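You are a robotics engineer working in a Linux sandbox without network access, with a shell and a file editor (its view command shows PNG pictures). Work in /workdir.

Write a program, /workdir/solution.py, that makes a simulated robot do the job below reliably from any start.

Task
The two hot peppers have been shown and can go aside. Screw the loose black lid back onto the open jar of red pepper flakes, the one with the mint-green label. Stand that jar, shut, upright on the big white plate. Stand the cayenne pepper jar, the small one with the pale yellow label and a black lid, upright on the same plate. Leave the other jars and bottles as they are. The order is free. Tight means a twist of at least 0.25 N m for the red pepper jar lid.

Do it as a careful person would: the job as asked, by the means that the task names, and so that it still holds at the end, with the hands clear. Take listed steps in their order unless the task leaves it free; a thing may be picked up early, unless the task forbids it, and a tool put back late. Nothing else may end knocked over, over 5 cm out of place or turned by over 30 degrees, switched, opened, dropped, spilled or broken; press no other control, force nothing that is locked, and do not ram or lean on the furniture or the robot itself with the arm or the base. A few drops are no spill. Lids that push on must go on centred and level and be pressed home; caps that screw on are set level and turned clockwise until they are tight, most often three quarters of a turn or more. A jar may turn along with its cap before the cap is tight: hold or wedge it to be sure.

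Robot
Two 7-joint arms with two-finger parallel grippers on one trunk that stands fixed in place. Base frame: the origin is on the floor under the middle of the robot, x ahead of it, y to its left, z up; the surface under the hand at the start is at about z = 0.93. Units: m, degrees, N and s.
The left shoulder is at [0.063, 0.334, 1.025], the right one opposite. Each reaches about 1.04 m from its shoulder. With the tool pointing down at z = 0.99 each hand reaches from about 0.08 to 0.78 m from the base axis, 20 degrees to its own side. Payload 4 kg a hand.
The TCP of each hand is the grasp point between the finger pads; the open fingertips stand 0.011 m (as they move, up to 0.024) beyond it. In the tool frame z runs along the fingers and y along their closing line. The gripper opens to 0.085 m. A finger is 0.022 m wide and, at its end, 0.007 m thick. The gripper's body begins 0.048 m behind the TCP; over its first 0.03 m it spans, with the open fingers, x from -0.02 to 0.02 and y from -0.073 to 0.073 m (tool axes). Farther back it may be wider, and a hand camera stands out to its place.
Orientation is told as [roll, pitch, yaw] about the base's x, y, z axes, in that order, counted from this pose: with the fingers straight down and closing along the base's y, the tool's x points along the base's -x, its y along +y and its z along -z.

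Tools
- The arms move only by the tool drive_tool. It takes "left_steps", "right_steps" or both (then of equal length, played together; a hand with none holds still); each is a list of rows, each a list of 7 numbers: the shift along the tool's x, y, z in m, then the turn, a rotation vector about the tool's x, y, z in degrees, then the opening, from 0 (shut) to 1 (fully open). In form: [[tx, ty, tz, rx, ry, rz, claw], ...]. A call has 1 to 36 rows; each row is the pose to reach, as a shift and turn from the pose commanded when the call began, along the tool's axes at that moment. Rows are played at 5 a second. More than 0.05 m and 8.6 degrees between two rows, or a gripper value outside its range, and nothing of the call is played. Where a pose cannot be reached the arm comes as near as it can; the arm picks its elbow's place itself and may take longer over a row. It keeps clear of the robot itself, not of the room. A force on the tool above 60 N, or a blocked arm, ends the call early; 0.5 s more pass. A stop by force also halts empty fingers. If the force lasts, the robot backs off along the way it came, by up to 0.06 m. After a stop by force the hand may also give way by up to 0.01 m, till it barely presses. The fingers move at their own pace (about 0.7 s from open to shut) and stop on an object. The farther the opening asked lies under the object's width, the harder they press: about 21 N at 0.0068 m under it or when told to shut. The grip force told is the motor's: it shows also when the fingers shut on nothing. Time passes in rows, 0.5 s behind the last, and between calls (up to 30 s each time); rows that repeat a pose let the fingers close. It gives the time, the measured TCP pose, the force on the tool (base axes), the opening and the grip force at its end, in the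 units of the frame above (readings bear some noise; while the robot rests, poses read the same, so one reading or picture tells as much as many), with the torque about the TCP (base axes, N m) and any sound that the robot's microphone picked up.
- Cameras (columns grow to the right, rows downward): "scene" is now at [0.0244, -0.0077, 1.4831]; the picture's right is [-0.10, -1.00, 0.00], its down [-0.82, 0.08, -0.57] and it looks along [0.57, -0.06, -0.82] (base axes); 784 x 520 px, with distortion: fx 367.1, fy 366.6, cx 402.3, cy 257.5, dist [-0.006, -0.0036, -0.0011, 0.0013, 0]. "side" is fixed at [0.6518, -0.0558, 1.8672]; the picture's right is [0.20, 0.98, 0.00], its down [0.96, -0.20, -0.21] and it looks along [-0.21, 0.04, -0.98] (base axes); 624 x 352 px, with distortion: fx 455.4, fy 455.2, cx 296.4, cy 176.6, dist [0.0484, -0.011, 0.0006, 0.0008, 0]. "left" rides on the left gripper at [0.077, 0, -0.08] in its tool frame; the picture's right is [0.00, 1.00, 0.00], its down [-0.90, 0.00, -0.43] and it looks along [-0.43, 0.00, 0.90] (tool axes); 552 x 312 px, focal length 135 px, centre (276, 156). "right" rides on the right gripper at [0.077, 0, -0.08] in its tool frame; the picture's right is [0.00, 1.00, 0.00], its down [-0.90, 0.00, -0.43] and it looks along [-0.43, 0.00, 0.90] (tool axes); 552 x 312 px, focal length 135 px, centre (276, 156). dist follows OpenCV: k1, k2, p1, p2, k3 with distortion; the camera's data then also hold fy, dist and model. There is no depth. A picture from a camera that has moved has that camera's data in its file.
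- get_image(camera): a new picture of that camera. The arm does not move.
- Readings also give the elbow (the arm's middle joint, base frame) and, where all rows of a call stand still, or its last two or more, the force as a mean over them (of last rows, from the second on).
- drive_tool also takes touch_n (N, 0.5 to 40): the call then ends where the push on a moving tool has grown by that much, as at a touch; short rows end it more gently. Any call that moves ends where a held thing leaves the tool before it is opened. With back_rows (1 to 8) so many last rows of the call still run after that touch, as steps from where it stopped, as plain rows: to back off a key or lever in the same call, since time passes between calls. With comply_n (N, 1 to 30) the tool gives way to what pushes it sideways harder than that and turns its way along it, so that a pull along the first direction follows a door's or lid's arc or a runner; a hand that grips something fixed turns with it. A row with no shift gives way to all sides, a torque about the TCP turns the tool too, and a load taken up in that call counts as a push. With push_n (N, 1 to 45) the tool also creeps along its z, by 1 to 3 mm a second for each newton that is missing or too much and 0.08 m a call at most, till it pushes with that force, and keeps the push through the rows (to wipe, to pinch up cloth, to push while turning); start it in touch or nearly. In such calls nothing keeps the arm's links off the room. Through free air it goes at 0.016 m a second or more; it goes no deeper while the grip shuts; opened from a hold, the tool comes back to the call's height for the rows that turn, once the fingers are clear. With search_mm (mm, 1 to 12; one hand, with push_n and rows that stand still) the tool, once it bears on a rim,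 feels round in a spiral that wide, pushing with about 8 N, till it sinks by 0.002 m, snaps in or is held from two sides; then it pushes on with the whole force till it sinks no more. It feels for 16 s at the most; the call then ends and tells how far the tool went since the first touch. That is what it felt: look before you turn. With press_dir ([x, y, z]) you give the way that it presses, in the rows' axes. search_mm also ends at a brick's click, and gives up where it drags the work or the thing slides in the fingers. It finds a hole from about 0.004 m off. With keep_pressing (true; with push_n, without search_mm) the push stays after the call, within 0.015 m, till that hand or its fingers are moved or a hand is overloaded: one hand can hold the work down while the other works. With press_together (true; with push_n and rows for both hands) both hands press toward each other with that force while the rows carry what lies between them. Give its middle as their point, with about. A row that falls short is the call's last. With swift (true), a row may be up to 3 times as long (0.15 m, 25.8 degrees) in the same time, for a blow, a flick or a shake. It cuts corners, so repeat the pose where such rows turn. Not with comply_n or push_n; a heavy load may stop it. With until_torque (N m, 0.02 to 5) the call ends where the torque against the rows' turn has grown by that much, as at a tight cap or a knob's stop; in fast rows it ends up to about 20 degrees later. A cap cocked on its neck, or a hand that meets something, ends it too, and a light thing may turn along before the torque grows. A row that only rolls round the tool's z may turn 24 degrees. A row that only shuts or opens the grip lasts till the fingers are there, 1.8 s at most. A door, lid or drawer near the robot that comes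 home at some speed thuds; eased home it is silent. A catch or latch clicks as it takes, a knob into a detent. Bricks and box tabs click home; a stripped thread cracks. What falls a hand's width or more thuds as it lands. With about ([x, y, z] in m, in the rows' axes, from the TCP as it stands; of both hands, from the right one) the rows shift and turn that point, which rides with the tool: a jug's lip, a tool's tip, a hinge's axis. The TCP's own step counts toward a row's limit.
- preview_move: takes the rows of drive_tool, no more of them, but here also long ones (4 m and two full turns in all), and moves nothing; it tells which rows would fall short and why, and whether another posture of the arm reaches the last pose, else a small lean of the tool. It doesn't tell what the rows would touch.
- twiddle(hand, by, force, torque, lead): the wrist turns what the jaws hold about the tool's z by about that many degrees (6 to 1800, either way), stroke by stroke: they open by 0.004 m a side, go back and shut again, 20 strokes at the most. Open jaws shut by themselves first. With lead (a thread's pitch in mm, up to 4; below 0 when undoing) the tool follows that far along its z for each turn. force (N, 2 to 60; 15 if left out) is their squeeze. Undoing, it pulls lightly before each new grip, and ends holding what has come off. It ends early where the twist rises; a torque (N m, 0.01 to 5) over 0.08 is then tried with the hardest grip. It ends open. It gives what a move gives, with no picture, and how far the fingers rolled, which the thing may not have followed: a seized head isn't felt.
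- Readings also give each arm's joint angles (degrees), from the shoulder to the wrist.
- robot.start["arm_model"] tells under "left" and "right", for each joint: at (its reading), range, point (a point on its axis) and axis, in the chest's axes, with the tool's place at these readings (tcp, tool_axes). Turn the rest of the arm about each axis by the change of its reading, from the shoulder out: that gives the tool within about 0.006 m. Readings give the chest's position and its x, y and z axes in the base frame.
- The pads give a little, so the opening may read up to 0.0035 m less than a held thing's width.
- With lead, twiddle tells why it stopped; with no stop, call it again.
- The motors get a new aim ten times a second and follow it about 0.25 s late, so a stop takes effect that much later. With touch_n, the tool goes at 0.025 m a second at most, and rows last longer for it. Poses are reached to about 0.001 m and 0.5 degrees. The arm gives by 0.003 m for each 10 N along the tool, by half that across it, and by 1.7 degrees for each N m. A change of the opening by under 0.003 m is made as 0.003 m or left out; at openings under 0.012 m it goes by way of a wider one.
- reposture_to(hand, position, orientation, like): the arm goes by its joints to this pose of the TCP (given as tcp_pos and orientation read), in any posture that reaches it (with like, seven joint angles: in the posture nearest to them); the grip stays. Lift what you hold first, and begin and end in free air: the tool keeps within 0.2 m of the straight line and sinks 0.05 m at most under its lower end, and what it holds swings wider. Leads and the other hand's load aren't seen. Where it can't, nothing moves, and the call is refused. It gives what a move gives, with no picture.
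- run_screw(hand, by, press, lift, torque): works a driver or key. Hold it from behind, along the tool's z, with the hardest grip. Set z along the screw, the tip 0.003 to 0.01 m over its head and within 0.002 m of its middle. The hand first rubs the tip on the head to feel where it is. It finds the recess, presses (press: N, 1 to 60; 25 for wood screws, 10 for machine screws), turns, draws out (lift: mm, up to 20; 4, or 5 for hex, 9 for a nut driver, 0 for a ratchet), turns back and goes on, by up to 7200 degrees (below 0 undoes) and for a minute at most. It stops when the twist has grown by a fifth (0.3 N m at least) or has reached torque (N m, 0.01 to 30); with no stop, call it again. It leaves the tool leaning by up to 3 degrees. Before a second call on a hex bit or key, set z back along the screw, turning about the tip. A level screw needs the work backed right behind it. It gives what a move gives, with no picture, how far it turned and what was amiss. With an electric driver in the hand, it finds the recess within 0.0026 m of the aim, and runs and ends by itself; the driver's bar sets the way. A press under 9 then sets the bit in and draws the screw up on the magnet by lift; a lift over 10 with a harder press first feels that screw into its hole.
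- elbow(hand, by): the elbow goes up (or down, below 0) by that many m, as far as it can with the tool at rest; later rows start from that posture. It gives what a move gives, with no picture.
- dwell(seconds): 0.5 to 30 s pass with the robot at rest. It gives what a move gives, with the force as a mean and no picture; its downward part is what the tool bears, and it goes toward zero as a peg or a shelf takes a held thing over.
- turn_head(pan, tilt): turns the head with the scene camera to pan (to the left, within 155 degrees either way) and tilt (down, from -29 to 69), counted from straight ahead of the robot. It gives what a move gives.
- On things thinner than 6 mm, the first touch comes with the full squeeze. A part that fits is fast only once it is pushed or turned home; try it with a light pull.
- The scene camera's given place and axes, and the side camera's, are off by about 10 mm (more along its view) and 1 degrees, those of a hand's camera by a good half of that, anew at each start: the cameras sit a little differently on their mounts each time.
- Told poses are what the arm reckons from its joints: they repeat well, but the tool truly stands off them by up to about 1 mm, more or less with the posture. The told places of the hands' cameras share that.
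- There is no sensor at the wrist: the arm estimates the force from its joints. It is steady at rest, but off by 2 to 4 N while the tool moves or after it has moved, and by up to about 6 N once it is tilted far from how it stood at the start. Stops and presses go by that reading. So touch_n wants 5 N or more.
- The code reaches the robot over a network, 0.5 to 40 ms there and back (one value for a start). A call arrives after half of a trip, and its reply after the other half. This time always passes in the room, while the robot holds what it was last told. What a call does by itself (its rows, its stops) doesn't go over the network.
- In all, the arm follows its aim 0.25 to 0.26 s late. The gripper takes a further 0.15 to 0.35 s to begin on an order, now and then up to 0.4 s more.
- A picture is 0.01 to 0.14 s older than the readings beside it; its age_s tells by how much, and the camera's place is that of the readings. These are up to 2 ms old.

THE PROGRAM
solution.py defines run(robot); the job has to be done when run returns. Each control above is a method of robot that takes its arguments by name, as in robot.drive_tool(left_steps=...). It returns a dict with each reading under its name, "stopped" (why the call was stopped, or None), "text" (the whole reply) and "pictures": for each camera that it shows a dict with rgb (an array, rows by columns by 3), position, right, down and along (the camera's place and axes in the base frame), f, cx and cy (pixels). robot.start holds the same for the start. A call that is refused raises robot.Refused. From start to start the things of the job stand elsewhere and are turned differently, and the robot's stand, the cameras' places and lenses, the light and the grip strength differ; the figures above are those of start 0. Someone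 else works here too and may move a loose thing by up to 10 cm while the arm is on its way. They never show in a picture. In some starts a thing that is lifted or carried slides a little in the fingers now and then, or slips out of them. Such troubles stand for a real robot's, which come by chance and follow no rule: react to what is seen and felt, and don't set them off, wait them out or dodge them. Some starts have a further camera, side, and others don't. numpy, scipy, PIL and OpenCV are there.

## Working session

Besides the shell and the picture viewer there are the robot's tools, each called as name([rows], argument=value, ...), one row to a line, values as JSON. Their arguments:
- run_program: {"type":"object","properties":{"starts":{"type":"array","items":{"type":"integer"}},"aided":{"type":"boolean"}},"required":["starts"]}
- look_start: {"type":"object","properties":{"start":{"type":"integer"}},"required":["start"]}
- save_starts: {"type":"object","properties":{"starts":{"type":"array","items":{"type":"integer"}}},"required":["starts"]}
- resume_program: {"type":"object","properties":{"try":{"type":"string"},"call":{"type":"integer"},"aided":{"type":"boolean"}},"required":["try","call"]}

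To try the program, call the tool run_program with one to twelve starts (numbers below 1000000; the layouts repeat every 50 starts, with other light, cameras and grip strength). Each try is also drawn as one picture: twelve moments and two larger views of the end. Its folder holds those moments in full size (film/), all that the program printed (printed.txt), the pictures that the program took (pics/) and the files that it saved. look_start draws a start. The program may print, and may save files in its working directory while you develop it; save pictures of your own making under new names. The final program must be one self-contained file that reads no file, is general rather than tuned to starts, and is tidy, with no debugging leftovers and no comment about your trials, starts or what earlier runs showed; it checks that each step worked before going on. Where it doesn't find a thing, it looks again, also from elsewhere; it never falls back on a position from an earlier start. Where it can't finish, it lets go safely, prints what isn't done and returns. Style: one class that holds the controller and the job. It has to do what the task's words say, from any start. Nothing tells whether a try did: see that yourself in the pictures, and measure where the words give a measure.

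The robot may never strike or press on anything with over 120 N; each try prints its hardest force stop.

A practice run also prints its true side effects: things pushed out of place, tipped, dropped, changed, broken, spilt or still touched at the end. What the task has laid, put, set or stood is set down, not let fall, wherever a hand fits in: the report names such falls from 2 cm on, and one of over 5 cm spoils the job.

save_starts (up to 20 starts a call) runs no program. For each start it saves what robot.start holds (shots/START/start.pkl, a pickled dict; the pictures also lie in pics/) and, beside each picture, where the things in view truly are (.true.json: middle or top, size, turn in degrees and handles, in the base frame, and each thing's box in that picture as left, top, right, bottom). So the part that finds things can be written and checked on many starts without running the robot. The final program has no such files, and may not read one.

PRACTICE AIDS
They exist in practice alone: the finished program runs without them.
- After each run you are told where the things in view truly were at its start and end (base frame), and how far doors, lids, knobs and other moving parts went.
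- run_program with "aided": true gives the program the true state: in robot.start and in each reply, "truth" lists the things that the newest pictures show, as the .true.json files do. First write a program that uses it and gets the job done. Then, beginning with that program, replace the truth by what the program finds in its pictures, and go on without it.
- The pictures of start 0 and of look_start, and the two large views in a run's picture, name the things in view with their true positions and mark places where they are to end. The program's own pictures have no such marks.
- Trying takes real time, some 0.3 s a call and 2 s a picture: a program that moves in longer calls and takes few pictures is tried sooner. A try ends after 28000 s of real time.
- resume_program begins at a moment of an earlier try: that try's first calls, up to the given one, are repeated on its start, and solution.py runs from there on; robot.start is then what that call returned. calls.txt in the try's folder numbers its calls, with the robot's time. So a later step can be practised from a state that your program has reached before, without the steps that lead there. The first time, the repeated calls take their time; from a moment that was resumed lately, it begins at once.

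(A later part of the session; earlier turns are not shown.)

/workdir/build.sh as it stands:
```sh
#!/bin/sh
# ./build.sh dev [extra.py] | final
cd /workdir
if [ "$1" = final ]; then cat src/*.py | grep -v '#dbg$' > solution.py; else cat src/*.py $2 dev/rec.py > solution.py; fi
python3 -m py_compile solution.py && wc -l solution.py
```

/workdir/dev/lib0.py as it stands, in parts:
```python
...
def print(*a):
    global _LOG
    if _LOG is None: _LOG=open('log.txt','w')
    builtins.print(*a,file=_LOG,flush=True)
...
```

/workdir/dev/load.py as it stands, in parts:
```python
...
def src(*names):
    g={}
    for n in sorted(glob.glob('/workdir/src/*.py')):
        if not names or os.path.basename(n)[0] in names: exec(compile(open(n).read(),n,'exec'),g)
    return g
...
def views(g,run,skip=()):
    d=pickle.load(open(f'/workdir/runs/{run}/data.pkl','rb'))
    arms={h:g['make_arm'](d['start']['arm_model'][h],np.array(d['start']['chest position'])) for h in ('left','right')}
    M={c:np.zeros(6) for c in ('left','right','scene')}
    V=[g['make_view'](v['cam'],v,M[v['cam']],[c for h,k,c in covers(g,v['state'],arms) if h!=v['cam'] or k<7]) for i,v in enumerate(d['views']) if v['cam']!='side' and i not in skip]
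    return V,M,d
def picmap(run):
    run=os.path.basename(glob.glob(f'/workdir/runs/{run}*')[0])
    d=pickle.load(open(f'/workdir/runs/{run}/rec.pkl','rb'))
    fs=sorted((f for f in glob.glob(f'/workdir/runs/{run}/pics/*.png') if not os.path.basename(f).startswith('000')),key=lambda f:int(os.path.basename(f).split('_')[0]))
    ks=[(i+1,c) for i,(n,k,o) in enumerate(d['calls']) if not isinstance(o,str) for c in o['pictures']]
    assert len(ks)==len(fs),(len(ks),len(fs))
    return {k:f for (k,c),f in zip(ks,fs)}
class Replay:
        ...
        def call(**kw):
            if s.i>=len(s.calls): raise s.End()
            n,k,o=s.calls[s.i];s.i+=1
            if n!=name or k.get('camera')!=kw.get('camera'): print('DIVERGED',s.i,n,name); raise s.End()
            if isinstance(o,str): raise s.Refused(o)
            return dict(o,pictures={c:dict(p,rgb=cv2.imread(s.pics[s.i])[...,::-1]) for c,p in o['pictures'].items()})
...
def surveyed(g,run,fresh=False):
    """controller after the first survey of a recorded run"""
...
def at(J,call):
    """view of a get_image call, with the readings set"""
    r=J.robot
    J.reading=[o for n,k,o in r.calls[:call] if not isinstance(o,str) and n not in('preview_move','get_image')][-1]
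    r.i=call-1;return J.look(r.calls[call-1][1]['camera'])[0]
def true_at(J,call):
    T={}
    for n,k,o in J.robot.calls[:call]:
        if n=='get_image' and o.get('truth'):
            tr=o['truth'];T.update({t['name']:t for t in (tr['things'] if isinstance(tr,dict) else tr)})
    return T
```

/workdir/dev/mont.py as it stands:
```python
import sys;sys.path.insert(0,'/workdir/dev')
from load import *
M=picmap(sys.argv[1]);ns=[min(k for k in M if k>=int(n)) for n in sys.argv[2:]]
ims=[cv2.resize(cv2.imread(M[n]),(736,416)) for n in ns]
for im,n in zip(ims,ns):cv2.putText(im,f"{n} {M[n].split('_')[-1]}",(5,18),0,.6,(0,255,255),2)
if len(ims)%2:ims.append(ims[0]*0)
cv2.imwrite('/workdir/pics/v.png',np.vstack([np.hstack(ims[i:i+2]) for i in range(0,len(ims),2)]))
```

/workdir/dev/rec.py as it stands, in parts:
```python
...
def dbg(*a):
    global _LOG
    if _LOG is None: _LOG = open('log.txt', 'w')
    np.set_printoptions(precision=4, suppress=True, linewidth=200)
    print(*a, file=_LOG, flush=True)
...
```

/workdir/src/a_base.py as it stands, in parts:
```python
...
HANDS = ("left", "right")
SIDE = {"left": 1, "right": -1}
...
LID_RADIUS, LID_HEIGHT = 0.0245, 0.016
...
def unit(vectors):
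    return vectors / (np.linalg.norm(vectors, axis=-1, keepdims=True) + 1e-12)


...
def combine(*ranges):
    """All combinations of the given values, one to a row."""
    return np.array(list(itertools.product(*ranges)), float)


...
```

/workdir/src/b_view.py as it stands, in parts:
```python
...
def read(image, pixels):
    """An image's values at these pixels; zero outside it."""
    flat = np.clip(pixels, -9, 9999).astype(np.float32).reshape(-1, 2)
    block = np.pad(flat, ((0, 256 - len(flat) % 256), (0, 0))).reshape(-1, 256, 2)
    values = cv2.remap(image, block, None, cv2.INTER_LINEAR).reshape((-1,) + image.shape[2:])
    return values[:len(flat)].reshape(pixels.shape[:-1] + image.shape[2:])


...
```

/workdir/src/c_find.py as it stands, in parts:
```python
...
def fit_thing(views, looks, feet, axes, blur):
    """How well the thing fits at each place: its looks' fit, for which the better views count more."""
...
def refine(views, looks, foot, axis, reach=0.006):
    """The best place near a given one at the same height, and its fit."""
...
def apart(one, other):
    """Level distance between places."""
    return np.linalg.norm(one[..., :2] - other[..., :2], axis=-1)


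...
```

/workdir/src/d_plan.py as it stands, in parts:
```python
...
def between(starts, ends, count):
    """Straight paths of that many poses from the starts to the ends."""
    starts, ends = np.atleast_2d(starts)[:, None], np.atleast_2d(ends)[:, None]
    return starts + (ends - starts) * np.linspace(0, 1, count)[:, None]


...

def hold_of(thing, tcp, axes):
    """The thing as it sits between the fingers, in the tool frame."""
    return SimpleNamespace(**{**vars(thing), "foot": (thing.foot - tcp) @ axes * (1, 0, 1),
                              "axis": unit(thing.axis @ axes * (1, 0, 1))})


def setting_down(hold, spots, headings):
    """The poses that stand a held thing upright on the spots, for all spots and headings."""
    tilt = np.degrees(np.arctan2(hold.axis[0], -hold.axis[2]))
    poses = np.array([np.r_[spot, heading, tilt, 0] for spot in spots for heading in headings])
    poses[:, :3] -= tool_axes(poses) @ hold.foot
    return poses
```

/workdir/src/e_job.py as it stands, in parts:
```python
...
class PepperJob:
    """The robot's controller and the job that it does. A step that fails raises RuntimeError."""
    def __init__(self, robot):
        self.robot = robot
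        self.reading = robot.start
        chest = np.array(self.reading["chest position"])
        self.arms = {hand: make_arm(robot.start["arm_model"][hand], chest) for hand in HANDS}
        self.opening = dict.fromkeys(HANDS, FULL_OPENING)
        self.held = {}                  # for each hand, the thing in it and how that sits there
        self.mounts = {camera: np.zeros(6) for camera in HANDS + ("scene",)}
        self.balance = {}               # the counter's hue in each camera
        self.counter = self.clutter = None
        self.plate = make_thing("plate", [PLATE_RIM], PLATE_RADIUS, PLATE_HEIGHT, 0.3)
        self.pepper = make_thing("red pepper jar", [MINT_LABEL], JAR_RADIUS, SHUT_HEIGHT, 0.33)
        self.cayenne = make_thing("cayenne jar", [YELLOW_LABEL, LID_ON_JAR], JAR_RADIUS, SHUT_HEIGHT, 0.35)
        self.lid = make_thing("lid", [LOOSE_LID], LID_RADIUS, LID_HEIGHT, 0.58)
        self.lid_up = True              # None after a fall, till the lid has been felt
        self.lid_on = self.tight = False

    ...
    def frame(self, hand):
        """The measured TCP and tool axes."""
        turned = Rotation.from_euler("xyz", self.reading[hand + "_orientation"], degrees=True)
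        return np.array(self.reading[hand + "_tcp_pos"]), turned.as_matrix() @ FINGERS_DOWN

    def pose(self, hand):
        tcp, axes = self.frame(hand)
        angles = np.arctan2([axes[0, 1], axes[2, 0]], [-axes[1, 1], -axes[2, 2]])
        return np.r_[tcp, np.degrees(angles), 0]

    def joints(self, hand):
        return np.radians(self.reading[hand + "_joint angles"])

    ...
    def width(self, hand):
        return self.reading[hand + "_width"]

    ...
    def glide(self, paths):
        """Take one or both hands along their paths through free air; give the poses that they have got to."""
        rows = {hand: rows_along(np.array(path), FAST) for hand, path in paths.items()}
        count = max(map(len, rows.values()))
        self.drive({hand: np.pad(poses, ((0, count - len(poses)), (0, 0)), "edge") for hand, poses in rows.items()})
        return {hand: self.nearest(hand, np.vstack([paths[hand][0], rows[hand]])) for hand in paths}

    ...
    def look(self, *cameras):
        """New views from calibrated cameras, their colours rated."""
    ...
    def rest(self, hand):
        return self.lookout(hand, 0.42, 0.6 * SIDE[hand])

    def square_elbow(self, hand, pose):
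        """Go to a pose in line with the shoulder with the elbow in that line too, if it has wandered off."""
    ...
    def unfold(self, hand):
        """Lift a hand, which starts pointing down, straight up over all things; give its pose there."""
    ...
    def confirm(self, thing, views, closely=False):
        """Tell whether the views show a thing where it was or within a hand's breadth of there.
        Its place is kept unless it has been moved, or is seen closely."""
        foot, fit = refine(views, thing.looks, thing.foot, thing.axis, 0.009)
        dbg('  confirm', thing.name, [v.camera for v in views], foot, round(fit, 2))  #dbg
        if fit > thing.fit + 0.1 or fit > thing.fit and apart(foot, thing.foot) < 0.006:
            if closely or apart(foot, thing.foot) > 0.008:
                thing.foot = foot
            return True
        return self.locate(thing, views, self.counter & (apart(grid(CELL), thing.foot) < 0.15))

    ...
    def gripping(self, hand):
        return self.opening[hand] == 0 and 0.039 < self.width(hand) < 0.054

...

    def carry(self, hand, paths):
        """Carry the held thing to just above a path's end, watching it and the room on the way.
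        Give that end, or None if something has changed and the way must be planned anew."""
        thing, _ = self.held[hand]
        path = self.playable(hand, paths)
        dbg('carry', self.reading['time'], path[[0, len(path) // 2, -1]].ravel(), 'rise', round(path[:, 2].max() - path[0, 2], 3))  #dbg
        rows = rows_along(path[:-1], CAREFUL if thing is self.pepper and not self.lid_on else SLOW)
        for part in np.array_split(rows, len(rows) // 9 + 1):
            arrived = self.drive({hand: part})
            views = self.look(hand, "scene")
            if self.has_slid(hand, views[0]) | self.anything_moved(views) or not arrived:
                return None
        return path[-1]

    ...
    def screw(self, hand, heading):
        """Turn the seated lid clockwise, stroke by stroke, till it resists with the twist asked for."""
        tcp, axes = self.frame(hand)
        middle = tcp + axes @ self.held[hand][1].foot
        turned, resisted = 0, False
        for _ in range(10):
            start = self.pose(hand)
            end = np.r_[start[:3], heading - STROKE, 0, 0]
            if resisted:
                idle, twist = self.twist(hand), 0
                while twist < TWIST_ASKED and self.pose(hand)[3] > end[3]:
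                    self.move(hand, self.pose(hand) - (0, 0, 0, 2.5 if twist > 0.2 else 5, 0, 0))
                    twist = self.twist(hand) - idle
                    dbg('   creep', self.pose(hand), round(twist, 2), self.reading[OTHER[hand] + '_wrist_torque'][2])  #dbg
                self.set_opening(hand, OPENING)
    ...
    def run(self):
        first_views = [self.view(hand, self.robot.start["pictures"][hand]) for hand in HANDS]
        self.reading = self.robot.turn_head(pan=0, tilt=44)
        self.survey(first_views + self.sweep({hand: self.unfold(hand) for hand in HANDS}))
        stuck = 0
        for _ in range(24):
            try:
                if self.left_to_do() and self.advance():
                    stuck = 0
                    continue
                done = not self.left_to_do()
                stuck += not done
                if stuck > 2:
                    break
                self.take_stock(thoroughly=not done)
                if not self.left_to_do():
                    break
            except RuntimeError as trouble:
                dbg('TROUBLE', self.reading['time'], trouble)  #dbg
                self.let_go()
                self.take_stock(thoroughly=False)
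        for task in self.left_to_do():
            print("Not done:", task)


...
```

```bash
cd /workdir && python3 - <<'E'
s=open('src/e_job.py').read()
a=s.index("        tcp, axes = self.frame(hand)\n        hold = hold_of(thing, tcp, axes)\n        foot, fit");b=s.index("    def carry(self")
s=s[:a]+'''        (tcp, axes), views = self.frame(hand), self.look(hand)
        foot, fit = refine(views, thing.looks, tcp + axes @ hold_of(thing, tcp, axes).foot, thing.axis, 0.004)
        dbg('  gripped', self.pose(hand), self.width(hand), self.reading[hand + '_grasp_force'], 'seen', thing.foot, 'in hand', foot, round(fit, 2), np.degrees(self.joints(hand)))  #dbg
        if fit > thing.fit:
            thing.foot = foot
        hold = hold_of(thing, tcp, axes)
        thing.foot = tcp + axes @ hold.foot
        self.held[hand] = thing, hold
        steps = np.arange(-3, 4)
        hold.bias = self.seen_change(hand, views[0], combine(0.0015 * steps, 0.001 * steps, 1.5 * steps))[0]

    def seen_change(self, hand, view, changes):
        """That of the changes in the held thing's seat which fits a view best, its fit, and that of no change."""
        (thing, hold), (tcp, axes) = self.held[hand], self.frame(hand)
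        changes = np.r_[np.zeros((1, 3)), changes]
        feet, leans = reseated(hold, changes + hold.bias)
        fits = fit_thing([view], thing.looks, tcp + feet @ axes.T, leans @ axes.T, 0.002)
        best = (fits - np.abs(changes) @ (2, 6, 0.003)).argmax()
        dbg('  hold', self.pose(hand), self.width(hand), round(fits[0], 2), round(fits[best], 2), changes[best])  #dbg
        return changes[best], fits[best], fits[0]

    def has_slid(self, hand, view):
        """Tell whether the held thing sits otherwise than it did, and note how it sits now."""
        thing, hold = self.held[hand]
        if not self.gripping(hand):
            raise RuntimeError(f"the {thing.name} slipped out of the fingers")
        changes = combine(0.003 * np.arange(-14, 2), 0.003 * np.arange(-4, 5), 4 * np.arange(-6, 7))
        change, fit, unchanged = self.seen_change(hand, view, changes)
        if fit < max(unchanged + 0.12, 0.8 * thing.fit):
            return False
        (hold.foot,), (hold.axis,) = reseated(hold, change[None])
        return True

'''+s[b:]
open('src/e_job.py','w').write(s)
s=open('src/d_plan.py').read()
a=s.index("def hold_of");b=s.index("def setting_down")
s=s[:a]+'''def hold_of(thing, tcp, axes):
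    """The thing as it sits between the fingers, in the tool frame. `bias` is the change in its seat
    that the hand's camera seems to show when there is none."""
    return SimpleNamespace(**{**vars(thing), "foot": (thing.foot - tcp) @ axes * (1, 0, 1),
                              "axis": unit(thing.axis @ axes * (1, 0, 1)), "bias": np.zeros(3)})


def reseated(hold, changes):
    """Foot and axis of a held thing after each change: a slide along its axis, one across it, and a lean."""
    leans = Rotation.from_euler("y", changes[:, 2:], degrees=True)
    feet = hold.foot + changes[:, :2] @ np.array([hold.axis, np.cross((0, 1, 0), hold.axis)])
    return leans.apply(feet), leans.apply(hold.axis)


'''+s[b:]
open('src/d_plan.py','w').write(s)
s=open('src/e_job.py').read()
s=s.replace("LID_RADIUS, LID_HEIGHT, 0.58)","LID_RADIUS, LID_HEIGHT, 0.6)")
s=s.replace("if fit > thing.fit + 0.1 or fit > thing.fit and apart(foot, thing.foot) < 0.006:","if fit > thing.fit + 0.1 or fit > 0.8 * thing.fit and apart(foot, thing.foot) < 0.006:")
s=s.replace("for _ in range(24):\n            try:","for _ in range(10):\n            try:")
open('src/e_job.py','w').write(s)
E
./build.sh dev
```

```text
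1526 solution.py
```

run_program(starts=[13,4], aided=true)

```text
start 13: the program ran to its end; ended at 371 s after 305 calls; force stops 0; side effects: cayenne pepper tipped; picture: runs/014_start13/film.png
truly, at the start (base frame, m): red pepper jar middle [0.654, -0.005, 0.982], turned -34.0 degrees; dinner plate middle [0.348, 0.064, 0.942], turned 88.0 degrees; cayenne pepper jar middle [0.585, 0.293, 0.982], turned 163.0 degrees; cayenne pepper jar lid middle [0.585, 0.293, 1.029], turned 163.0 degrees; red pepper jar lid middle [0.55, 0.13, 0.938], turned -90.0 degrees; butter block middle [0.751, 0.209, 0.986], turned -91.0 degrees; butter block middle [0.749, 0.208, 0.949], turned -89.0 degrees; ramekin middle [0.62, -0.9, 0.953], turned -90.0 degrees; tallow jar lid middle [0.797, 0.136, 1.045], turned -77.0 degrees; curry powder jar lid middle [0.735, -0.305, 1.036], turned -92.0 degrees; white wine vinegar bottle cap middle [0.791, 0.059, 1.188], turned -85.0 degrees; tallow jar middle [0.797, 0.136, 0.989], turned -77.0 degrees; curry powder jar middle [0.735, -0.305, 0.985], turned -92.0 degrees; white wine vinegar bottle middle [0.791, 0.059, 1.062], turned -85.0 degrees; balsamic vinegar bottle cap middle [0.786, -0.005, 1.187], turned -93.0 degrees; stone ground mustard bottle cap middle [0.726, -0.24, 1.086], turned -92.0 degrees
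truly, at the end (base frame, m): red pepper jar middle [0.376, 0.065, 0.988], turned -21.0 degrees; dinner plate middle [0.348, 0.064, 0.942], turned 88.0 degrees; cayenne pepper jar middle [0.313, 0.043, 0.96], turned -168.0 degrees
truly, parts that move: grinder head turns from 0 (shut) to 360 (open) degrees: -0 at the start, -0 to -0 on the way, -0 at the end
CRASH )(**kw)
               ~~~~~~~~~~~~~~~~~~^^^^^^
           ~~~~~~~~~~~~^^
Refused: row 1 steps farther than a row can; nothing moved

start 4: the program ran to its end; ended at 345 s after 266 calls; force stops 0; side effects: none; picture: runs/014_start4/film.png
truly, at the start (base frame, m): red pepper jar middle [0.666, -0.019, 0.982], turned 64.0 degrees; dinner plate middle [0.417, -0.254, 0.942], turned 13.0 degrees; cayenne pepper jar middle [0.61, 0.26, 0.982], turned 136.0 degrees; red pepper jar lid middle [0.55, 0.13, 0.938], turned -90.0 degrees; cayenne pepper jar lid middle [0.61, 0.26, 1.029], turned 136.0 degrees; seasoned salt jar cap middle [0.657, -0.165, 0.998], turned -88.0 degrees; seasoned salt jar middle [0.657, -0.165, 0.965], turned -88.0 degrees; dijon mustard bottle cap middle [0.728, -0.166, 1.045], turned -89.0 degrees; cajun seasoning jar lid middle [0.728, -0.101, 1.027], turned -90.0 degrees; stone ground mustard bottle cap middle [0.726, -0.24, 1.086], turned -92.0 degrees; cajun seasoning jar middle [0.728, -0.101, 0.98], turned -90.0 degrees; dijon mustard bottle middle [0.728, -0.166, 0.991], turned -89.0 degrees; stone ground mustard bottle middle [0.726, -0.24, 1.011], turned -92.0 degrees; curry powder jar lid middle [0.735, -0.305, 1.036], turned -92.0 degrees; balsamic vinegar bottle cap middle [0.786, -0.005, 1.187], turned -93.0 degrees
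truly, at the end (base frame, m): red pepper jar middle [0.395, -0.286, 0.988], turned 64.0 degrees; dinner plate middle [0.417, -0.254, 0.942], turned 13.0 degrees; cayenne pepper jar middle [0.435, -0.22, 0.988], turned 137.0 degrees; red pepper jar lid middle [0.395, -0.286, 1.035], turned 6.0 degrees
truly, parts that move: grinder head turns from 0 (shut) to 360 (open) degrees: -0 at the start, -0 to -0 on the way, -0 at the end
```

```bash
cd /workdir && cat > lg.sh <<'E'
#!/bin/sh
# ./lg.sh run [from] : condensed log
grep -v "every row is in reach\|^  confirm\|^  option" /workdir/runs/$1*/log.txt | sed 's/  */ /g; s/\[ /[/g; s/ \]/]/g; s/the force on the tool changed by as much as was asked.*/TOUCH/; s/the torque grew by the amount asked.*/TORQUE/; s/red pepper jar/RP/g; s/cayenne pepper jar/CAY/g' | tail -n +${2:-1} | cut -c1-${3:-210}
E
chmod +x lg.sh; ./lg.sh 014_start4 6
```

```text
 locate plate [0.4138 -0.2514 0.93] [0. 0. 1.] 0.42
 locate RP [0.6636 -0.0186 0.93] [0. 0. 1.] 0.49
 locate cayenne jar [0.6093 0.2595 0.93] [0. 0. 1.] 0.64
 locate lid [0.5488 0.1305 0.93] [0. 0. 1.] 0.88
survey 50.1 {'left': [0.5, 1.0, 4.8, -0.0, 0.1, -0.2], 'right': [-5.9, -0.5, -10.9, -0.1, -0.2, -0.1], 'scene': [0.7, -10.5, -0.1, 0.5, 0.3, 0.2]}
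capping 50.1 inf None None
shift 50.1 RP [[0.63, -0.05, 0.42], [0.6, 0.0, 0.44], [0.63, 0.05, 0.47], [0.58, -0.05, 0.21], [0.55, 0.0, 0.19], [0.65, 0.1, 1.03], [0.53, -0.05, 0.14], [0.58, -0.1, 0.24]]
take 50.1 left RP [0.6636 -0.0186 0.985 -15. 75. 0.]
 TRUE 65 RP ([0.666, -0.017, 0.982], 0) 65.0
 gripped [0.6658 -0.0175 0.9846 -14.9727 75.0014 0.] 0.0468 27.8 seen [0.6656 -0.0183 0.93] in hand [0.6662 -0.0164 0.93] 0.59 [-107.4 -53.4 -124.7 111.2 -3.7 -36.4 -41.2]
 hold [0.6658 -0.0175 0.9846 -14.9727 75.0014 0.] 0.0468 0.56 0.7 [-0.0045 -0.002 -3.]
carry 81.9 [0.6658 -0.0175 0.9846 -14.9727 75.0014 0. 0.5966 -0.0325 0.9916 -14.9727 75.0014 0. 0.5274 -0.0475 0.9846 -14.9727 75.0014 0.] rise 0.007
 TRUE 68 RP ([0.604, -0.032, 0.989], 0) 65.0
 hold [0.603 -0.032 0.9918 -14.9793 74.9008 0.] 0.0468 0.77 0.77 [0. 0. 0.]
 TRUE 71 RP ([0.528, -0.047, 0.989], 0) 65.0
 hold [0.527 -0.0472 0.992 -14.8414 74.9032 0.] 0.0468 0.73 0.73 [0. 0. 0.]
 ! call 74 90.0 ["stopped in row 6 (left hand): TOUCH
 down 90.0 True [0.5276 -0.0482 0.9846 -14.8796 75.0008 0.] [0.5274 -0.0475 0.9846 -14.9727 75.0014 0.]
 TRUE 79 RP ([0.528, -0.048, 0.982], 0) 65.0
capping 102.4 0.16 right [0.5328 -0.0498 0.985 0. 75. 0.]
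take 102.4 right RP [0.5328 -0.0498 0.985 0. 75. 0.]
 gripped [0.5269 -0.0481 0.9849 0.2 74.7 0.] 0.0477 27.4 seen [0.5265 -0.0482 0.93] in hand [0.5296 -0.0472 0.93] 0.46 [-103.5 -37.9 -150.6 128.4 122.7 50.5 -175.4]
 hold [0.5269 -0.0481 0.9849 0.2 74.7 0.] 0.0477 0.4 0.51 [0. 0. -1.5]
take 117.0 left lid [0.5488 0.1305 0.954 0. 0. 0.]
TROUBLE 120.9 something has been moved
capping 138.6 0.14 right [0.5295 -0.048 0.985 0. 75. 0.]
take 138.6 right RP [0.5295 -0.048 0.985 0. 75. 0.]
 gripped [0.5256 -0.0476 0.9845 0.0035 74.9 0.] 0.0477 28.0 seen [0.5255 -0.0477 0.93] in hand [0.53 -0.0463 0.93] 0.46 [-104.8 -37.8 -153. 128.4 121.9 52.2 -174.6]
 hold [0.5256 -0.0476 0.9845 0.0035 74.9 0.] 0.0477 0.4 0.55 [-0.0015 0. -3.]
take 155.0 left lid [0.5492 0.1305 0.954 0. 0. 0.]
 TRUE 130 RP lid ([0.55, 0.132, 0.938], 0) -90.0
 gripped [0.5496 0.1312 0.9539 -0.2 0.1 0.] 0.0487 27.5 seen [0.5498 0.1312 0.93] in hand [0.5498 0.1321 0.93] 0.67 [9.8 35.7 -21.4 76.4 13.1 70.2 -31.8]
 hold [0.5496 0.1312 0.9539 -0.2 0.1 0.] 0.0487 0.65 0.65 [0. 0. 0.]
carry 165.1 [0.5496 0.1312 0.9539 -0.2 0.1 0. 0.5998 0.1018 0.9609 -0.1 0.05 0. 0.53 -0.0476 1.063 0. 0. 0.] rise 0.119
 TRUE 133 RP lid ([0.588, 0.076, 0.945], 0) -89.0
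 hold [0.5877 0.0757 0.9603 0.2002 0.1 0.] 0.0487 0.53 0.58 [0.003 -0.003 0.]
 locate plate [0.4143 -0.2608 0.93] [0. 0. 1.] 0.16
 TRUE 136 RP lid ([0.565, 0.026, 1.019], 1) -90.0
 hold [0.5647 0.0262 1.035 -0.2 -0.4 0.] 0.0487 0.75 0.75 [0. 0. 0.]
 TRUE 139 RP lid ([0.531, -0.048, 1.057], 0) -90.0
 hold [0.5304 -0.0481 1.0728 -0.1003 0.2 0.] 0.0487 0.04 0.17 [-0.021 0. 4.]
 hover [0.5298 -0.0479 1.0621 0.3005 -0.3 0.] jar [0.53 -0.0476 0.93] [0.0002 -0. 0.0239]
 TRUE 144 RP lid ([0.53, -0.048, 1.047], 0) -89.0
 ! call 147 178.5 ["stopped in row 7 (left hand): TOUCH
 touch [0.53 -0.0476 1.057 -0.1986 0.2 0.] [-0.3, -1.2, -1.9]
 ! call 148 184.2 ['the left tool went since the first touch: [-0.0029, -0.0006, -0.0094]', 'stopped in row 2 (left hand): it sank and bears again, or is held from two sides; the commanded pose is now the measu
 search [0.5267 -0.0478 1.0474 -0.201 0.6 0.]
 stroke 187.2 [0.5272 -0.0475 1.0469 -39.7021 0.4 0.] 40 False 0.0
 stroke 199.4 [0.527 -0.0477 1.0454 -40.0993 0.4 0.] 120 False -0.17
 stroke 210.8 [0.5278 -0.048 1.0445 -39.799 0.6 0.] 200 False -0.01
 ! call 167 225.1 ['stopped in row 16 (left hand): TORQUE
 stroke 225.1 [0.5275 -0.0482 1.0439 -17.4993 0.4 0.] 257 True -0.35
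 creep [0.5271 -0.0483 1.0445 35.5993 0.2 0.] 0.48 -0.69
 creep [0.5271 -0.0484 1.0444 33.1993 0.2 0.] 0.56 -0.71
 twist 0.42 257.498952860399
 TRUE 187 RP ([0.527, -0.048, 0.982], 0) 64.0
 TRUE 187 RP lid ([0.527, -0.048, 1.029], 0) 6.0
serve 260.4 RP
take 260.4 left RP [0.5236 -0.048 0.99 -120. 60. 0.]
 gripped [0.5276 -0.0464 0.9906 -119.7461 59.9006 0.] 0.0477 27.7 seen [0.5273 -0.047 0.93] in hand [0.5275 -0.0468 0.93] 0.39 [12. 52.7 -3. 62.8 -54.1 89.2 119.]
 hold [0.5276 -0.0464 0.9906 -119.7461 59.9006 0.] 0.0477 0.39 0.39 [0. 0. 0.]
carry 278.3 [0.5276 -0.0464 0.9906 -119.7461 59.9006 0. 0.4017 -0.2256 1.0116 -119.7461 59.9006 0. 0.3959 -0.2848 0.9996 -119.7461 59.9006 0.] rise 0.037
 TRUE 208 RP ([0.488, -0.101, 1.01], 1) 64.0
 TRUE 208 RP lid ([0.487, -0.101, 1.057], 1) 6.0
 hold [0.4889 -0.1001 1.0193 -119.7687 59.601 0.] 0.0477 0.48 0.48 [0. 0. 0.]
 TRUE 211 RP ([0.427, -0.189, 1.014], 0) 64.0
 TRUE 211 RP lid ([0.427, -0.189, 1.061], 0) 6.0
 hold [0.428 -0.1874 1.0232 -119.8131 60.3 0.] 0.0477 0.53 0.53 [0. 0. 0.]
 TRUE 214 RP ([0.395, -0.286, 1.003], 0) 64.0
 TRUE 214 RP lid ([0.395, -0.286, 1.05], 0) 6.0
 hold [0.3959 -0.2845 1.0115 -119.7461 59.9006 0.] 0.0477 0.55 0.55 [0. 0. 0.]
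 locate cayenne jar [0.6898 0.152 0.954] [-0.9511 -0.309 0.] 0.01
 ! call 217 290.2 ["stopped in row 12 (left hand): TOUCH
 down 290.2 True [0.3963 -0.285 0.9968 -119.8461 59.9006 0.] [0.3959 -0.2848 0.9996 -119.7461 59.9006 0.]
 TRUE 222 RP ([0.395, -0.286, 0.988], 0) 64.0
 TRUE 222 RP lid ([0.395, -0.286, 1.035], 0) 6.0
serve 302.7 cayenne jar
take 302.7 left cayenne jar [0.6093 0.2595 0.99 -90. 60. 0.]
 gripped [0.6105 0.2615 0.99 -90.1134 60. 0.] 0.0477 27.6 seen [0.6106 0.2618 0.93] in hand [0.6097 0.2609 0.93] 0.34 [-19.6 48.4 0.8 72.2 -54.9 90.5 126.3]
 hold [0.6105 0.2615 0.99 -90.1134 60. 0.] 0.0477 0.3 0.34 [-0.0015 0. -1.5]
carry 316.8 [0.6105 0.2615 0.99 -90.1134 60. 0. 0.5226 -0.0382 0.997 -90.0567 60. 0. 0.4347 -0.2179 0.999 -90. 60. 0.] rise 0.037
 TRUE 240 CAY ([0.584, 0.168, 0.989], 0) 136.0
 TRUE 240 CAY lid ([0.583, 0.168, 1.036], 0) 136.0
 TRUE 241 CAY lid ([0.584, 0.168, 1.036], 0) 136.0
 hold [0.5838 0.1699 0.9971 -90.1134 60. 0.] 0.0477 0.35 0.35 [0. 0. 0.]
 TRUE 243 CAY ([0.549, 0.047, 0.988], 0) 136.0
 TRUE 243 CAY lid ([0.549, 0.047, 1.035], 0) 136.0
 hold [0.5488 0.0484 0.9966 -90.0134 60. 0.] 0.0477 0.42 0.42 [0. 0. 0.]
 TRUE 246 CAY ([0.508, -0.072, 0.989], 0) 136.0
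 TRUE 246 CAY lid ([0.508, -0.072, 1.036], 0) 136.0
 hold [0.5078 -0.0701 0.9976 -90.0268 60.0002 0.] 0.0477 0.42 0.42 [0. 0. 0.]
 TRUE 249 CAY ([0.482, -0.123, 1.018], 0) 137.0
 TRUE 249 CAY lid ([0.482, -0.123, 1.065], 0) 137.0
 TRUE 250 CAY lid ([0.482, -0.122, 1.065], 0) 137.0
 hold [0.4817 -0.1209 1.0264 -89.7734 60.1002 0.] 0.0477 0.49 0.49 [0. 0. 0.]
 TRUE 252 CAY ([0.435, -0.22, 1.007], 0) 136.0
 TRUE 252 CAY lid ([0.435, -0.22, 1.054], 0) 136.0
 hold [0.435 -0.2178 1.0147 -90.1734 60.1002 0.] 0.0477 0.42 0.44 [0.003 0. 0.]
 ! call 255 333.8 ["stopped in row 10 (left hand): TOUCH
 down 333.8 True [0.4346 -0.2183 0.9961 -89.7 60.1 0.] [0.4347 -0.2179 0.999 -90. 60. 0.]
 TRUE 260 CAY ([0.435, -0.22, 0.988], 0) 137.0
 TRUE 260 CAY lid ([0.435, -0.22, 1.035], 0) 137.0
cpu 36 calls 266
```

```bash
cd /workdir && ./lg.sh 014_start13 6 | sed -n '/^serve/,$p'
```

```text
serve 270.4 RP
take 270.4 left RP [0.5524 0.001 0.99 15. 60. 0.]
 TRUE 232 RP ([0.554, 0.001, 0.982], 0) -21.0
 TRUE 232 RP lid ([0.554, 0.001, 1.029], 0) 3.0
 gripped [0.5532 0.001 0.9894 14.927 59.9002 0.] 0.0467 31.6 seen [0.5528 0.0013 0.93] in hand [0.5542 0.0008 0.93] 0.27 [31.9 43.8 -44.4 99.4 93.8 84.1 -130.1]
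 hold [0.5532 0.001 0.9894 14.927 59.9002 0.] 0.0467 0.21 0.41 [-0.0015 -0.002 -3.]
carry 292.5 [0.5532 0.001 0.9894 14.927 59.9002 0. 0.3799 0.0761 1.0113 14.927 59.9002 0. 0.3265 0.0313 0.9984 14.927 59.9002 0.] rise 0.037
 TRUE 235 RP ([0.509, 0.021, 1.019], 0) -21.0
 TRUE 235 RP lid ([0.509, 0.021, 1.066], 0) 3.0
 hold [0.5076 0.0206 1.0269 15.0062 60.0019 0.] 0.0467 0.48 0.48 [0. 0. 0.]
 TRUE 238 RP ([0.404, 0.066, 1.012], 0) -21.0
 TRUE 238 RP lid ([0.404, 0.066, 1.059], 0) 3.0
 TRUE 239 RP lid ([0.404, 0.067, 1.059], 0) 3.0
 hold [0.4024 0.0659 1.0198 14.9536 60.0006 0.] 0.0467 0.45 0.45 [0. 0. 0.]
 locate plate [0.3668 -0.0762 0.93] [0. 0. 1.] 0.26
 TRUE 241 RP ([0.328, 0.032, 1.002], 1) -21.0
 TRUE 241 RP lid ([0.328, 0.031, 1.049], 1) 2.0
 hold [0.3268 0.0316 1.0096 14.89 59.6024 0.] 0.0467 0.45 0.45 [0. 0. 0.]
 locate plate [0.3925 0.0977 0.93] [0. 0. 1.] 0.42
carry 300.4 [0.3268 0.0316 1.0096 14.89 59.6024 0. 0.3501 0.0478 1.0201 14.89 59.7513 0. 0.3733 0.064 0.9984 14.89 59.9002 0.] rise 0.016
 TRUE 245 RP ([0.375, 0.065, 1.003], 0) -21.0
 TRUE 245 RP lid ([0.375, 0.065, 1.05], 0) 2.0
 hold [0.3738 0.064 1.011 14.7944 59.9019 0.] 0.0467 0.48 0.48 [0. 0. 0.]
 locate plate [0.3523 0.1975 0.93] [0. 0. 1.] 0.26
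 ! call 248 306.9 ["stopped in row 9 (left hand): TOUCH
 down 306.9 True [0.3733 0.0644 0.9956 14.8866 60. 0.] [0.3733 0.064 0.9984 14.89 59.9002 0.]
 ! call 251 None ["left hand would fall short: row 4 (row 4: the arm would meet the robot's body; short by 0.022 m and 0.0 degrees; no clear posture reaches the last pose from here; it does with the tool turned
TROUBLE 310.7 the left hand finds no way
 TRUE 256 RP ([0.374, 0.065, 0.988], 0) -21.0
 locate plate [0.3459 0.0614 0.93] [0. 0. 1.] 0.36
serve 319.7 cayenne jar
take 319.7 left cayenne jar [0.5846 0.2912 0.99 30. 60. 0.]
 TRUE 261 RP lid ([0.374, 0.065, 1.035], 0) 3.0
 TRUE 269 CAY ([0.586, 0.292, 0.982], 0) 163.0
 TRUE 269 CAY lid ([0.586, 0.292, 1.029], 0) 163.0
 gripped [0.5853 0.2917 0.9905 29.8741 60.5001 0.] 0.0477 31.4 seen [0.5859 0.2922 0.93] in hand [0.5873 0.2917 0.93] 0.34 [-103. -48.2 -102. 122.2 51.4 -1.6 -106.9]
 hold [0.5853 0.2917 0.9905 29.8741 60.5001 0.] 0.0477 0.33 0.35 [0. -0.002 1.5]
carry 333.1 [0.5853 0.2917 0.9905 29.8741 60.5001 0. 0.2657 0.2364 0.9975 32.437 60.5001 0. 0.3062 0.0612 0.9995 15. 60.5001 0.] rise 0.037
 TRUE 272 CAY ([0.492, 0.276, 0.989], 0) 163.0
 TRUE 272 CAY lid ([0.492, 0.276, 1.036], 0) 163.0
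 TRUE 273 CAY ([0.492, 0.276, 0.988], 0) 163.0
 TRUE 273 CAY lid ([0.492, 0.276, 1.035], 0) 163.0
 hold [0.491 0.2755 0.9978 30.6132 60.2 0.] 0.0477 0.32 0.32 [0. 0. 0.]
 TRUE 275 CAY ([0.367, 0.254, 0.988], 0) 165.0
 TRUE 275 CAY lid ([0.367, 0.254, 1.035], 0) 165.0
 hold [0.3665 0.2537 0.9974 31.7611 60.5003 0.] 0.0477 0.34 0.34 [0. 0. 0.]
 TRUE 278 CAY ([0.266, 0.236, 0.988], 0) 165.0
 TRUE 278 CAY lid ([0.266, 0.236, 1.035], 0) 165.0
 hold [0.2656 0.2355 0.9968 32.1259 60.5001 0.] 0.0477 0.31 0.31 [0. 0. 0.]
 TRUE 281 CAY ([0.284, 0.167, 1.019], 0) 159.0
 TRUE 281 CAY lid ([0.283, 0.167, 1.066], 0) 159.0
 TRUE 282 CAY ([0.283, 0.167, 1.019], 0) 159.0
 hold [0.283 0.1669 1.0281 25.9488 60.7006 0.] 0.0477 0.35 0.35 [0. 0. 0.]
 TRUE 284 CAY ([0.306, 0.061, 1.004], 1) 148.0
 TRUE 284 CAY lid ([0.306, 0.062, 1.051], 1) 148.0
 TRUE 285 CAY lid ([0.306, 0.061, 1.051], 1) 148.0
 hold [0.3053 0.0611 1.0128 14.9051 60.3024 0.] 0.0477 0.28 0.28 [0. 0. 0.]
 locate plate [0.3586 -0.0525 0.93] [0. 0. 1.] 0.32
carry 347.2 [0.3053 0.0611 1.0128 14.9051 60.3024 0. 0.2716 0.0447 1.0275 14.9051 60.4013 0. 0.3578 -0.0917 0.9995 14.9051 60.5001 0.] rise 0.015
 ! call 287 350.2 ["left hand out of reach, approached as far as the arm can: row 3 (row 3: the arm would meet the robot's body; short by 0.007 m and 0.0 degrees)"]
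 TRUE 288 CAY ([0.283, 0.05, 1.018], 0) 148.0
 TRUE 288 CAY lid ([0.283, 0.05, 1.065], 0) 148.0
 hold [0.2823 0.0497 1.027 14.887 60.5 0.] 0.0477 0.3 0.3 [0. 0. 0.]
 locate plate [0.3777 -0.0538 0.93] [0. 0. 1.] 0.35
carry 350.2 [0.2823 0.0497 1.027 14.887 60.5 0. 0.3896 -0.0817 1.0115 14.887 60.5001 0. 0.377 -0.093 0.9995 14.887 60.5001 0.] rise 0.001
 TRUE 292 CAY ([0.346, -0.028, 1.005], 0) 148.0
 TRUE 292 CAY lid ([0.346, -0.028, 1.052], 0) 148.0
 hold [0.3454 -0.0278 1.014 14.887 60.5 0.] 0.0477 0.31 0.31 [0. 0. 0.]
 locate plate [0.3523 0.0691 0.93] [0. 0. 1.] 0.39
 ! call 294 None ["left hand would fall short: row 5 (row 5: the arm would meet the robot's body; short by 0.008 m and 0.0 degrees; another posture of the arm reaches the last pose)"]
TROUBLE 353.2 the left hand finds no way
 ! call 295 None ["left hand would fall short: row 4, 6, 7, 8, 9, 10, 11 (row 4: the arm would meet the robot's body; short by 0.01 m and 0.0 degrees; another posture of the arm reaches the last pose)"]
 ! call 296 356.6 ["stopped in row 3 (left hand): TOUCH
 TRUE 302 RP ([0.376, 0.065, 0.988], 0) -21.0
 TRUE 302 CAY ([0.313, 0.043, 0.96], 90) -168.0
 locate plate [0.3623 0.1877 0.93] [0. 0. 1.] 0.24
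 locate cayenne jar [0.3224 -0.0098 0.963] [-0.2079 0.9781 0.] 0.65
 REFUSED drive_tool row 1 steps farther than a row can; nothing moved
Traceback (most recent call last):
 File "solution.py", line 1463, in run
 if self.left_to_do() and self.advance():
 ~~~~~~~~~~~~^^
 File "solution.py", line 1429, in advance
 return self.serve(self.pepper) or self.serve(self.cayenne)
 ~~~~~~~~~~^^^^^^^^^^^^^^
 File "solution.py", line 1424, in serve
 return self.bring(jar, lambda: self.plate_spots(jar))
 ~~~~~~~~~~^^^^^^^^^^^^^^^^^^^^^^^^^^^^^^^^^^^^
 File "solution.py", line 1235, in bring
 self.deliver(hand, find_spots)
 ~~~~~~~~~~~~^^^^^^^^^^^^^^^^^^
 File "solution.py", line 1193, in deliver
 goal = self.carry(hand, self.best_delivery(hand, hold, *find_spots(), self.heights(thing, hand))[1])
 File "solution.py", line 1179, in carry
 path = self.playable(hand, paths)
 File "solution.py", line 1095, in playable
 raise RuntimeError(f"the {hand} hand finds no way")
RuntimeError: the left hand finds no way

During handling of the above exception, another exception occurred:

Traceback (most recent call last):
 File "solution.py", line 1521, in run
 try: _run(r)
 ~~~~^^^
 File "solution.py", line 1482, in run
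 PepperJob(robot).run()
 ~~~~~~~~~~~~~~~~~~~~^^
 File "solution.py", line 1476, in run
 self.take_stock(thoroughly=False)
 ~~~~~~~~~~~~~~~^^^^^^^^^^^^^^^^^^
 File "solution.py", line 1454, in take_stock
 self.survey(self.sweep({hand: self.rest(hand) for hand in HANDS}))
 ~~~~~~~~~~^^^^^^^^^^^^^^^^^^^^^^^^^^^^^^^^^^^^^^^^^^^
 File "solution.py", line 795, in sweep
 poses = self.glide({hand: [poses[hand], self.lookout(hand, x, y - offset, roll * ways[hand])]
 File "solution.py", line 703, in glide
 self.drive({hand: np.pad(poses, ((0, count - len(poses)), (0, 0)), "edge") for hand, poses in rows.items()})
 ~~~~~~~~~~^^^^^^^^^^^^^^^^^^^^^^^^^^^^^^^^^^^^^^^^^^^^^^^^^^^^^^^^^^^^^^^^^^^^^^^^^^^^^^^^^^^^^^^^^^^^^^^^^^
 File "solution.py", line 690, in drive
 self.reading = self.robot.drive_tool(**steps, **options)
 ~~~~~~~~~~~~~~~~~~~~~^^^^^^^^^^^^^^^^^^^^
 File "solution.py", line 1498, in call
 try: out = getattr(s.r, name)(**kw)
 ~~~~~~~~~~~~~~~~~~^^^^^^
Refused: row 1 steps farther than a row can; nothing moved

cpu 49 calls 305
```

```bash
cd /workdir && grep -n "confirm" runs/014_start4/log.txt | sed -n 12,24p | cut -c1-130; cat > dev/t12.py <<'E'
import sys;sys.path.insert(0,'dev')
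from load import *
g=src();g['dbg']=lambda *a:None
J,V=surveyed(g,sys.argv[1])
out=[];M=picmap(sys.argv[1])
for c in map(int,sys.argv[3:]):
    c=min(k for k in M if k>=c)
    v=at(J,c);im=v.rgb[...,::-1]*(0.5+0.5*v.clear[...,None])
    out.append(np.hstack([cv2.resize(x,(552,330)) for x in (im,np.repeat(v.colours[sys.argv[2]][...,None],3,2)*255)]))
out=np.vstack(out) if len(out)<4 else np.hstack([np.vstack(out[:len(out)//2]),np.vstack(out[len(out)//2:])])
cv2.imwrite('pics/v.png',cv2.resize(out.astype(np.uint8),None,fx=.75,fy=.75,interpolation=cv2.INTER_AREA))
E
python3 dev/t12.py 014_start13 white 238 239 241 242 284 285
```

```text
44:  confirm plate ['right', 'scene'] [ 0.4158 -0.2571  0.93  ] 0.51
45:  confirm red pepper jar ['right', 'scene'] [ 0.5242 -0.0478  0.93  ] 0.51
46:  confirm cayenne jar ['right', 'scene'] [0.6083 0.2588 0.93  ] 0.73
47:  confirm red pepper jar ['right'] [ 0.5265 -0.0482  0.93  ] 0.59
52:  confirm lid ['left', 'scene'] [0.5492 0.1305 0.93  ] 0.77
53:  confirm plate ['left', 'scene'] [ 0.4192 -0.2631  0.93  ] 0.49
54:  confirm cayenne jar ['left', 'scene'] [0.6099 0.2595 0.93  ] 0.63
58:  confirm plate ['scene', 'left', 'right'] [ 0.4138 -0.2547  0.93  ] 0.42
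59:  confirm red pepper jar ['scene', 'left', 'right'] [ 0.5262 -0.0477  0.93  ] 0.5
60:  confirm cayenne jar ['scene', 'left', 'right'] [0.6086 0.2598 0.93  ] 0.67
61:  confirm lid ['scene', 'left', 'right'] [0.5482 0.1302 0.93  ] 0.84
65:  confirm red pepper jar ['right', 'scene'] [ 0.5235 -0.0473  0.93  ] 0.52
66:  confirm plate ['right', 'scene'] [ 0.4158 -0.2571  0.93  ] 0.51
```

View /workdir/pics/v.png

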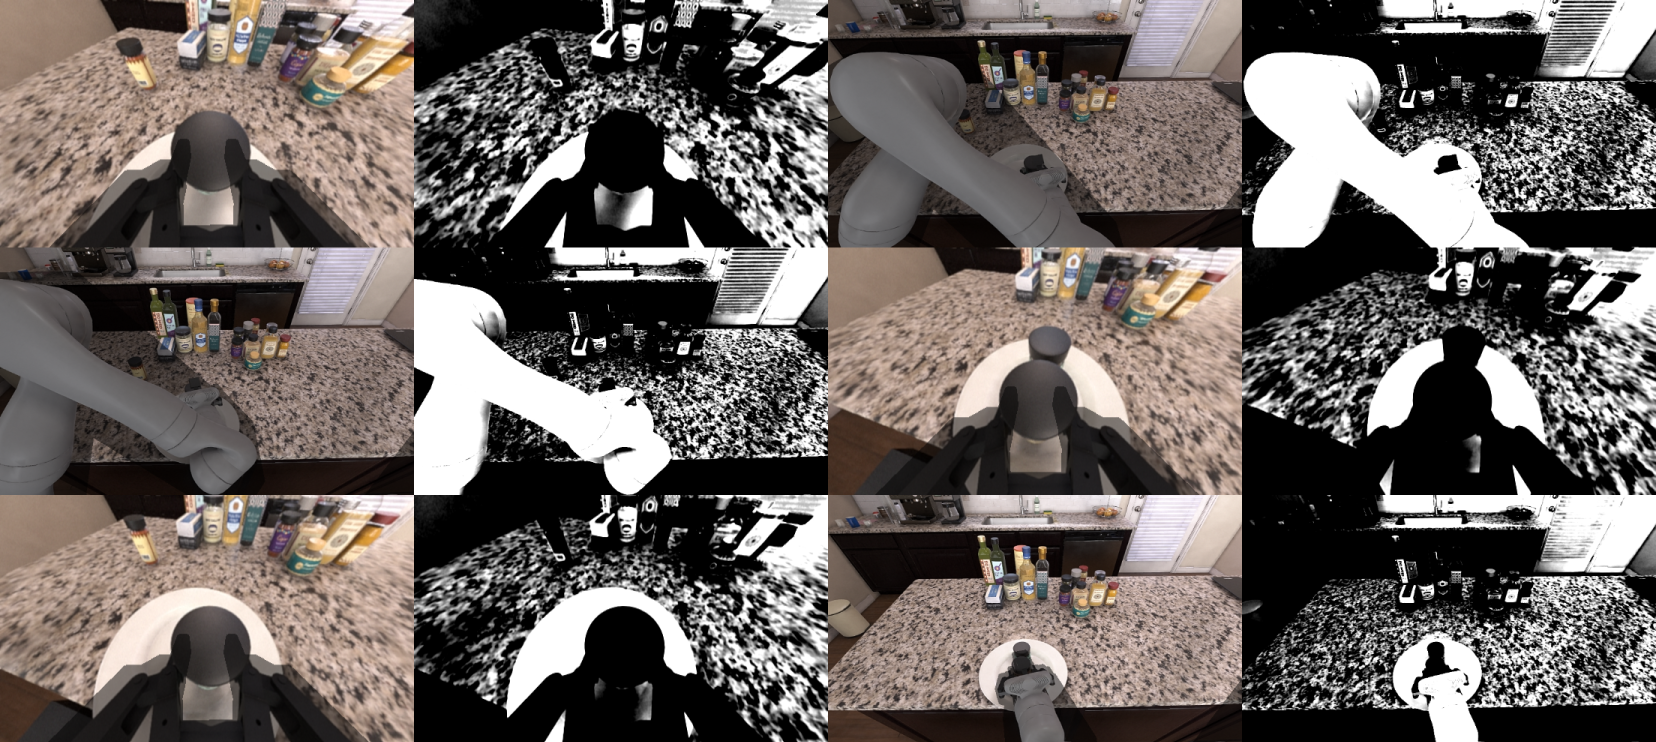

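```bash
cd /workdir && cat > dev/e7.py <<'E'


def run(robot):
    import pickle
    J = PepperJob(robot)
    poses = {hand: J.unfold(hand) for hand in HANDS}
    poses = J.glide({hand: [poses[hand], J.rest(hand)] for hand in HANDS})
    for hand in HANDS: J.square_elbow(hand, J.rest(hand))
    rng = np.random.default_rng(1); out = []
    for k in range(700):
        hand = HANDS[k % 2]
        goal = np.array([rng.uniform(.25, .65), SIDE[hand] * rng.uniform(-.45, .5), rng.uniform(.98, 1.1), rng.uniform(-130, 130), rng.choice([0, 45, 60, 75, 75]), 0])
        path = between(J.pose(hand), goal, 25)[0, 1:]
        try: t = robot.preview_move(**J.steps(hand, path))['text']
        except robot.Refused as e: t = 'REFUSED ' + str(e)
        out.append((hand, path, t))
    pickle.dump((J.arms, {h: J.joints(h) for h in HANDS}, out), open('prev.pkl', 'wb'))
E
./build.sh dev dev/e7.py
```

```text
1543 solution.py
```

run_program(starts=[13], aided=true)

```text
start 13: the program ran to its end; ended at 5 s after 4 calls; force stops 0; side effects: none; picture: runs/015_start13/film.png
truly, at the start (base frame, m): red pepper jar middle [0.654, -0.005, 0.982], turned -34.0 degrees; dinner plate middle [0.348, 0.064, 0.942], turned 88.0 degrees; cayenne pepper jar middle [0.585, 0.293, 0.982], turned 163.0 degrees; cayenne pepper jar lid middle [0.585, 0.293, 1.029], turned 163.0 degrees; red pepper jar lid middle [0.55, 0.13, 0.938], turned -90.0 degrees; butter block middle [0.751, 0.209, 0.986], turned -91.0 degrees; butter block middle [0.749, 0.208, 0.949], turned -89.0 degrees; ramekin middle [0.62, -0.9, 0.953], turned -90.0 degrees; tallow jar lid middle [0.797, 0.136, 1.045], turned -77.0 degrees; curry powder jar lid middle [0.735, -0.305, 1.036], turned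 -92.0 degrees; white wine vinegar bottle cap middle [0.791, 0.059, 1.188], turned -85.0 degrees; tallow jar middle [0.797, 0.136, 0.989], turned -77.0 degrees; curry powder jar middle [0.735, -0.305, 0.985], turned -92.0 degrees; white wine vinegar bottle middle [0.791, 0.059, 1.062], turned -85.0 degrees; balsamic vinegar bottle cap middle [0.786, -0.005, 1.187], turned -93.0 degrees; stone ground mustard bottle cap middle [0.726, -0.24, 1.086], turned -92.0 degrees
truly, at the end (base frame, m): red pepper jar middle [0.654, -0.005, 0.982], turned -34.0 degrees; dinner plate middle [0.348, 0.064, 0.942], turned 88.0 degrees; cayenne pepper jar middle [0.585, 0.293, 0.982], turned 163.0 degrees; cayenne pepper jar lid middle [0.585, 0.293, 1.029], turned 163.0 degrees; red pepper jar lid middle [0.55, 0.13, 0.938], turned -90.0 degrees; white wine vinegar bottle cap middle [0.791, 0.059, 1.188], turned -85.0 degrees
CRASH )(**kw)
               ~~~~~~~~~~~~~~~~~~^^^^^^
           ~~~~~~~~~~~~^^
Refused: row 1 steps farther than a row can; nothing moved
```

```bash
cd /workdir && python3 -c "
import pickle,numpy as np
np.set_printoptions(precision=3,suppress=True,linewidth=170)
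d=pickle.load(open('runs/015_start13/rec.pkl','rb'))
for n,k,o in d['calls']:
    print(n);
    for a,b in k.items(): print(a,np.array(b)[:2] if isinstance(b,list) else b)
    print(o if isinstance(o,str) else [o[h+x] for h in ('left','right') for x in ('_tcp_pos','_orientation')])
"
```

```text
drive_tool
left_steps [[ 0.     0.    -0.032  0.     0.    -0.     1.   ]
 [ 0.     0.    -0.063  0.659 -1.872 -1.418  1.   ]]
[[0.4043, 0.2192, 1.2948], [-8.1, -13.8, 12.4], [0.4562, -0.5919, 1.144], [0.0, 0.0, 0.0]]
drive_tool
right_steps [[ 0.     0.    -0.036  0.     0.    -0.     1.   ]
 [ 0.     0.    -0.067  1.953 -3.023 -0.     1.   ]]
[[0.4046, 0.2183, 1.2953], [-8.0, -13.9, 12.3], [0.4571, -0.5924, 1.2953], [-12.5, -18.5, 2.1]]
reposture_to
hand right
position [ 0.456 -0.592]
orientation [-12.598 -18.657]
like [-32.86  10.  ]
[[0.4045, 0.2184, 1.2953], [-8.1, -13.9, 12.3], [0.456, -0.5919, 1.2948], [-12.6, -18.5, 2.0]]
drive_tool
left_steps [[ -0.004   0.016  -0.001  -0.469  -0.322  -8.842   1.   ]
 [ -0.008   0.032  -0.002  -0.864  -0.922 -17.658   1.   ]]
right_steps [[  0.001  -0.     -0.001  -0.01   -0.076  -6.895   1.   ]
 [  0.003  -0.001  -0.001  -0.005   0.018 -13.753   1.   ]]
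row 1 steps farther than a row can; nothing moved
```

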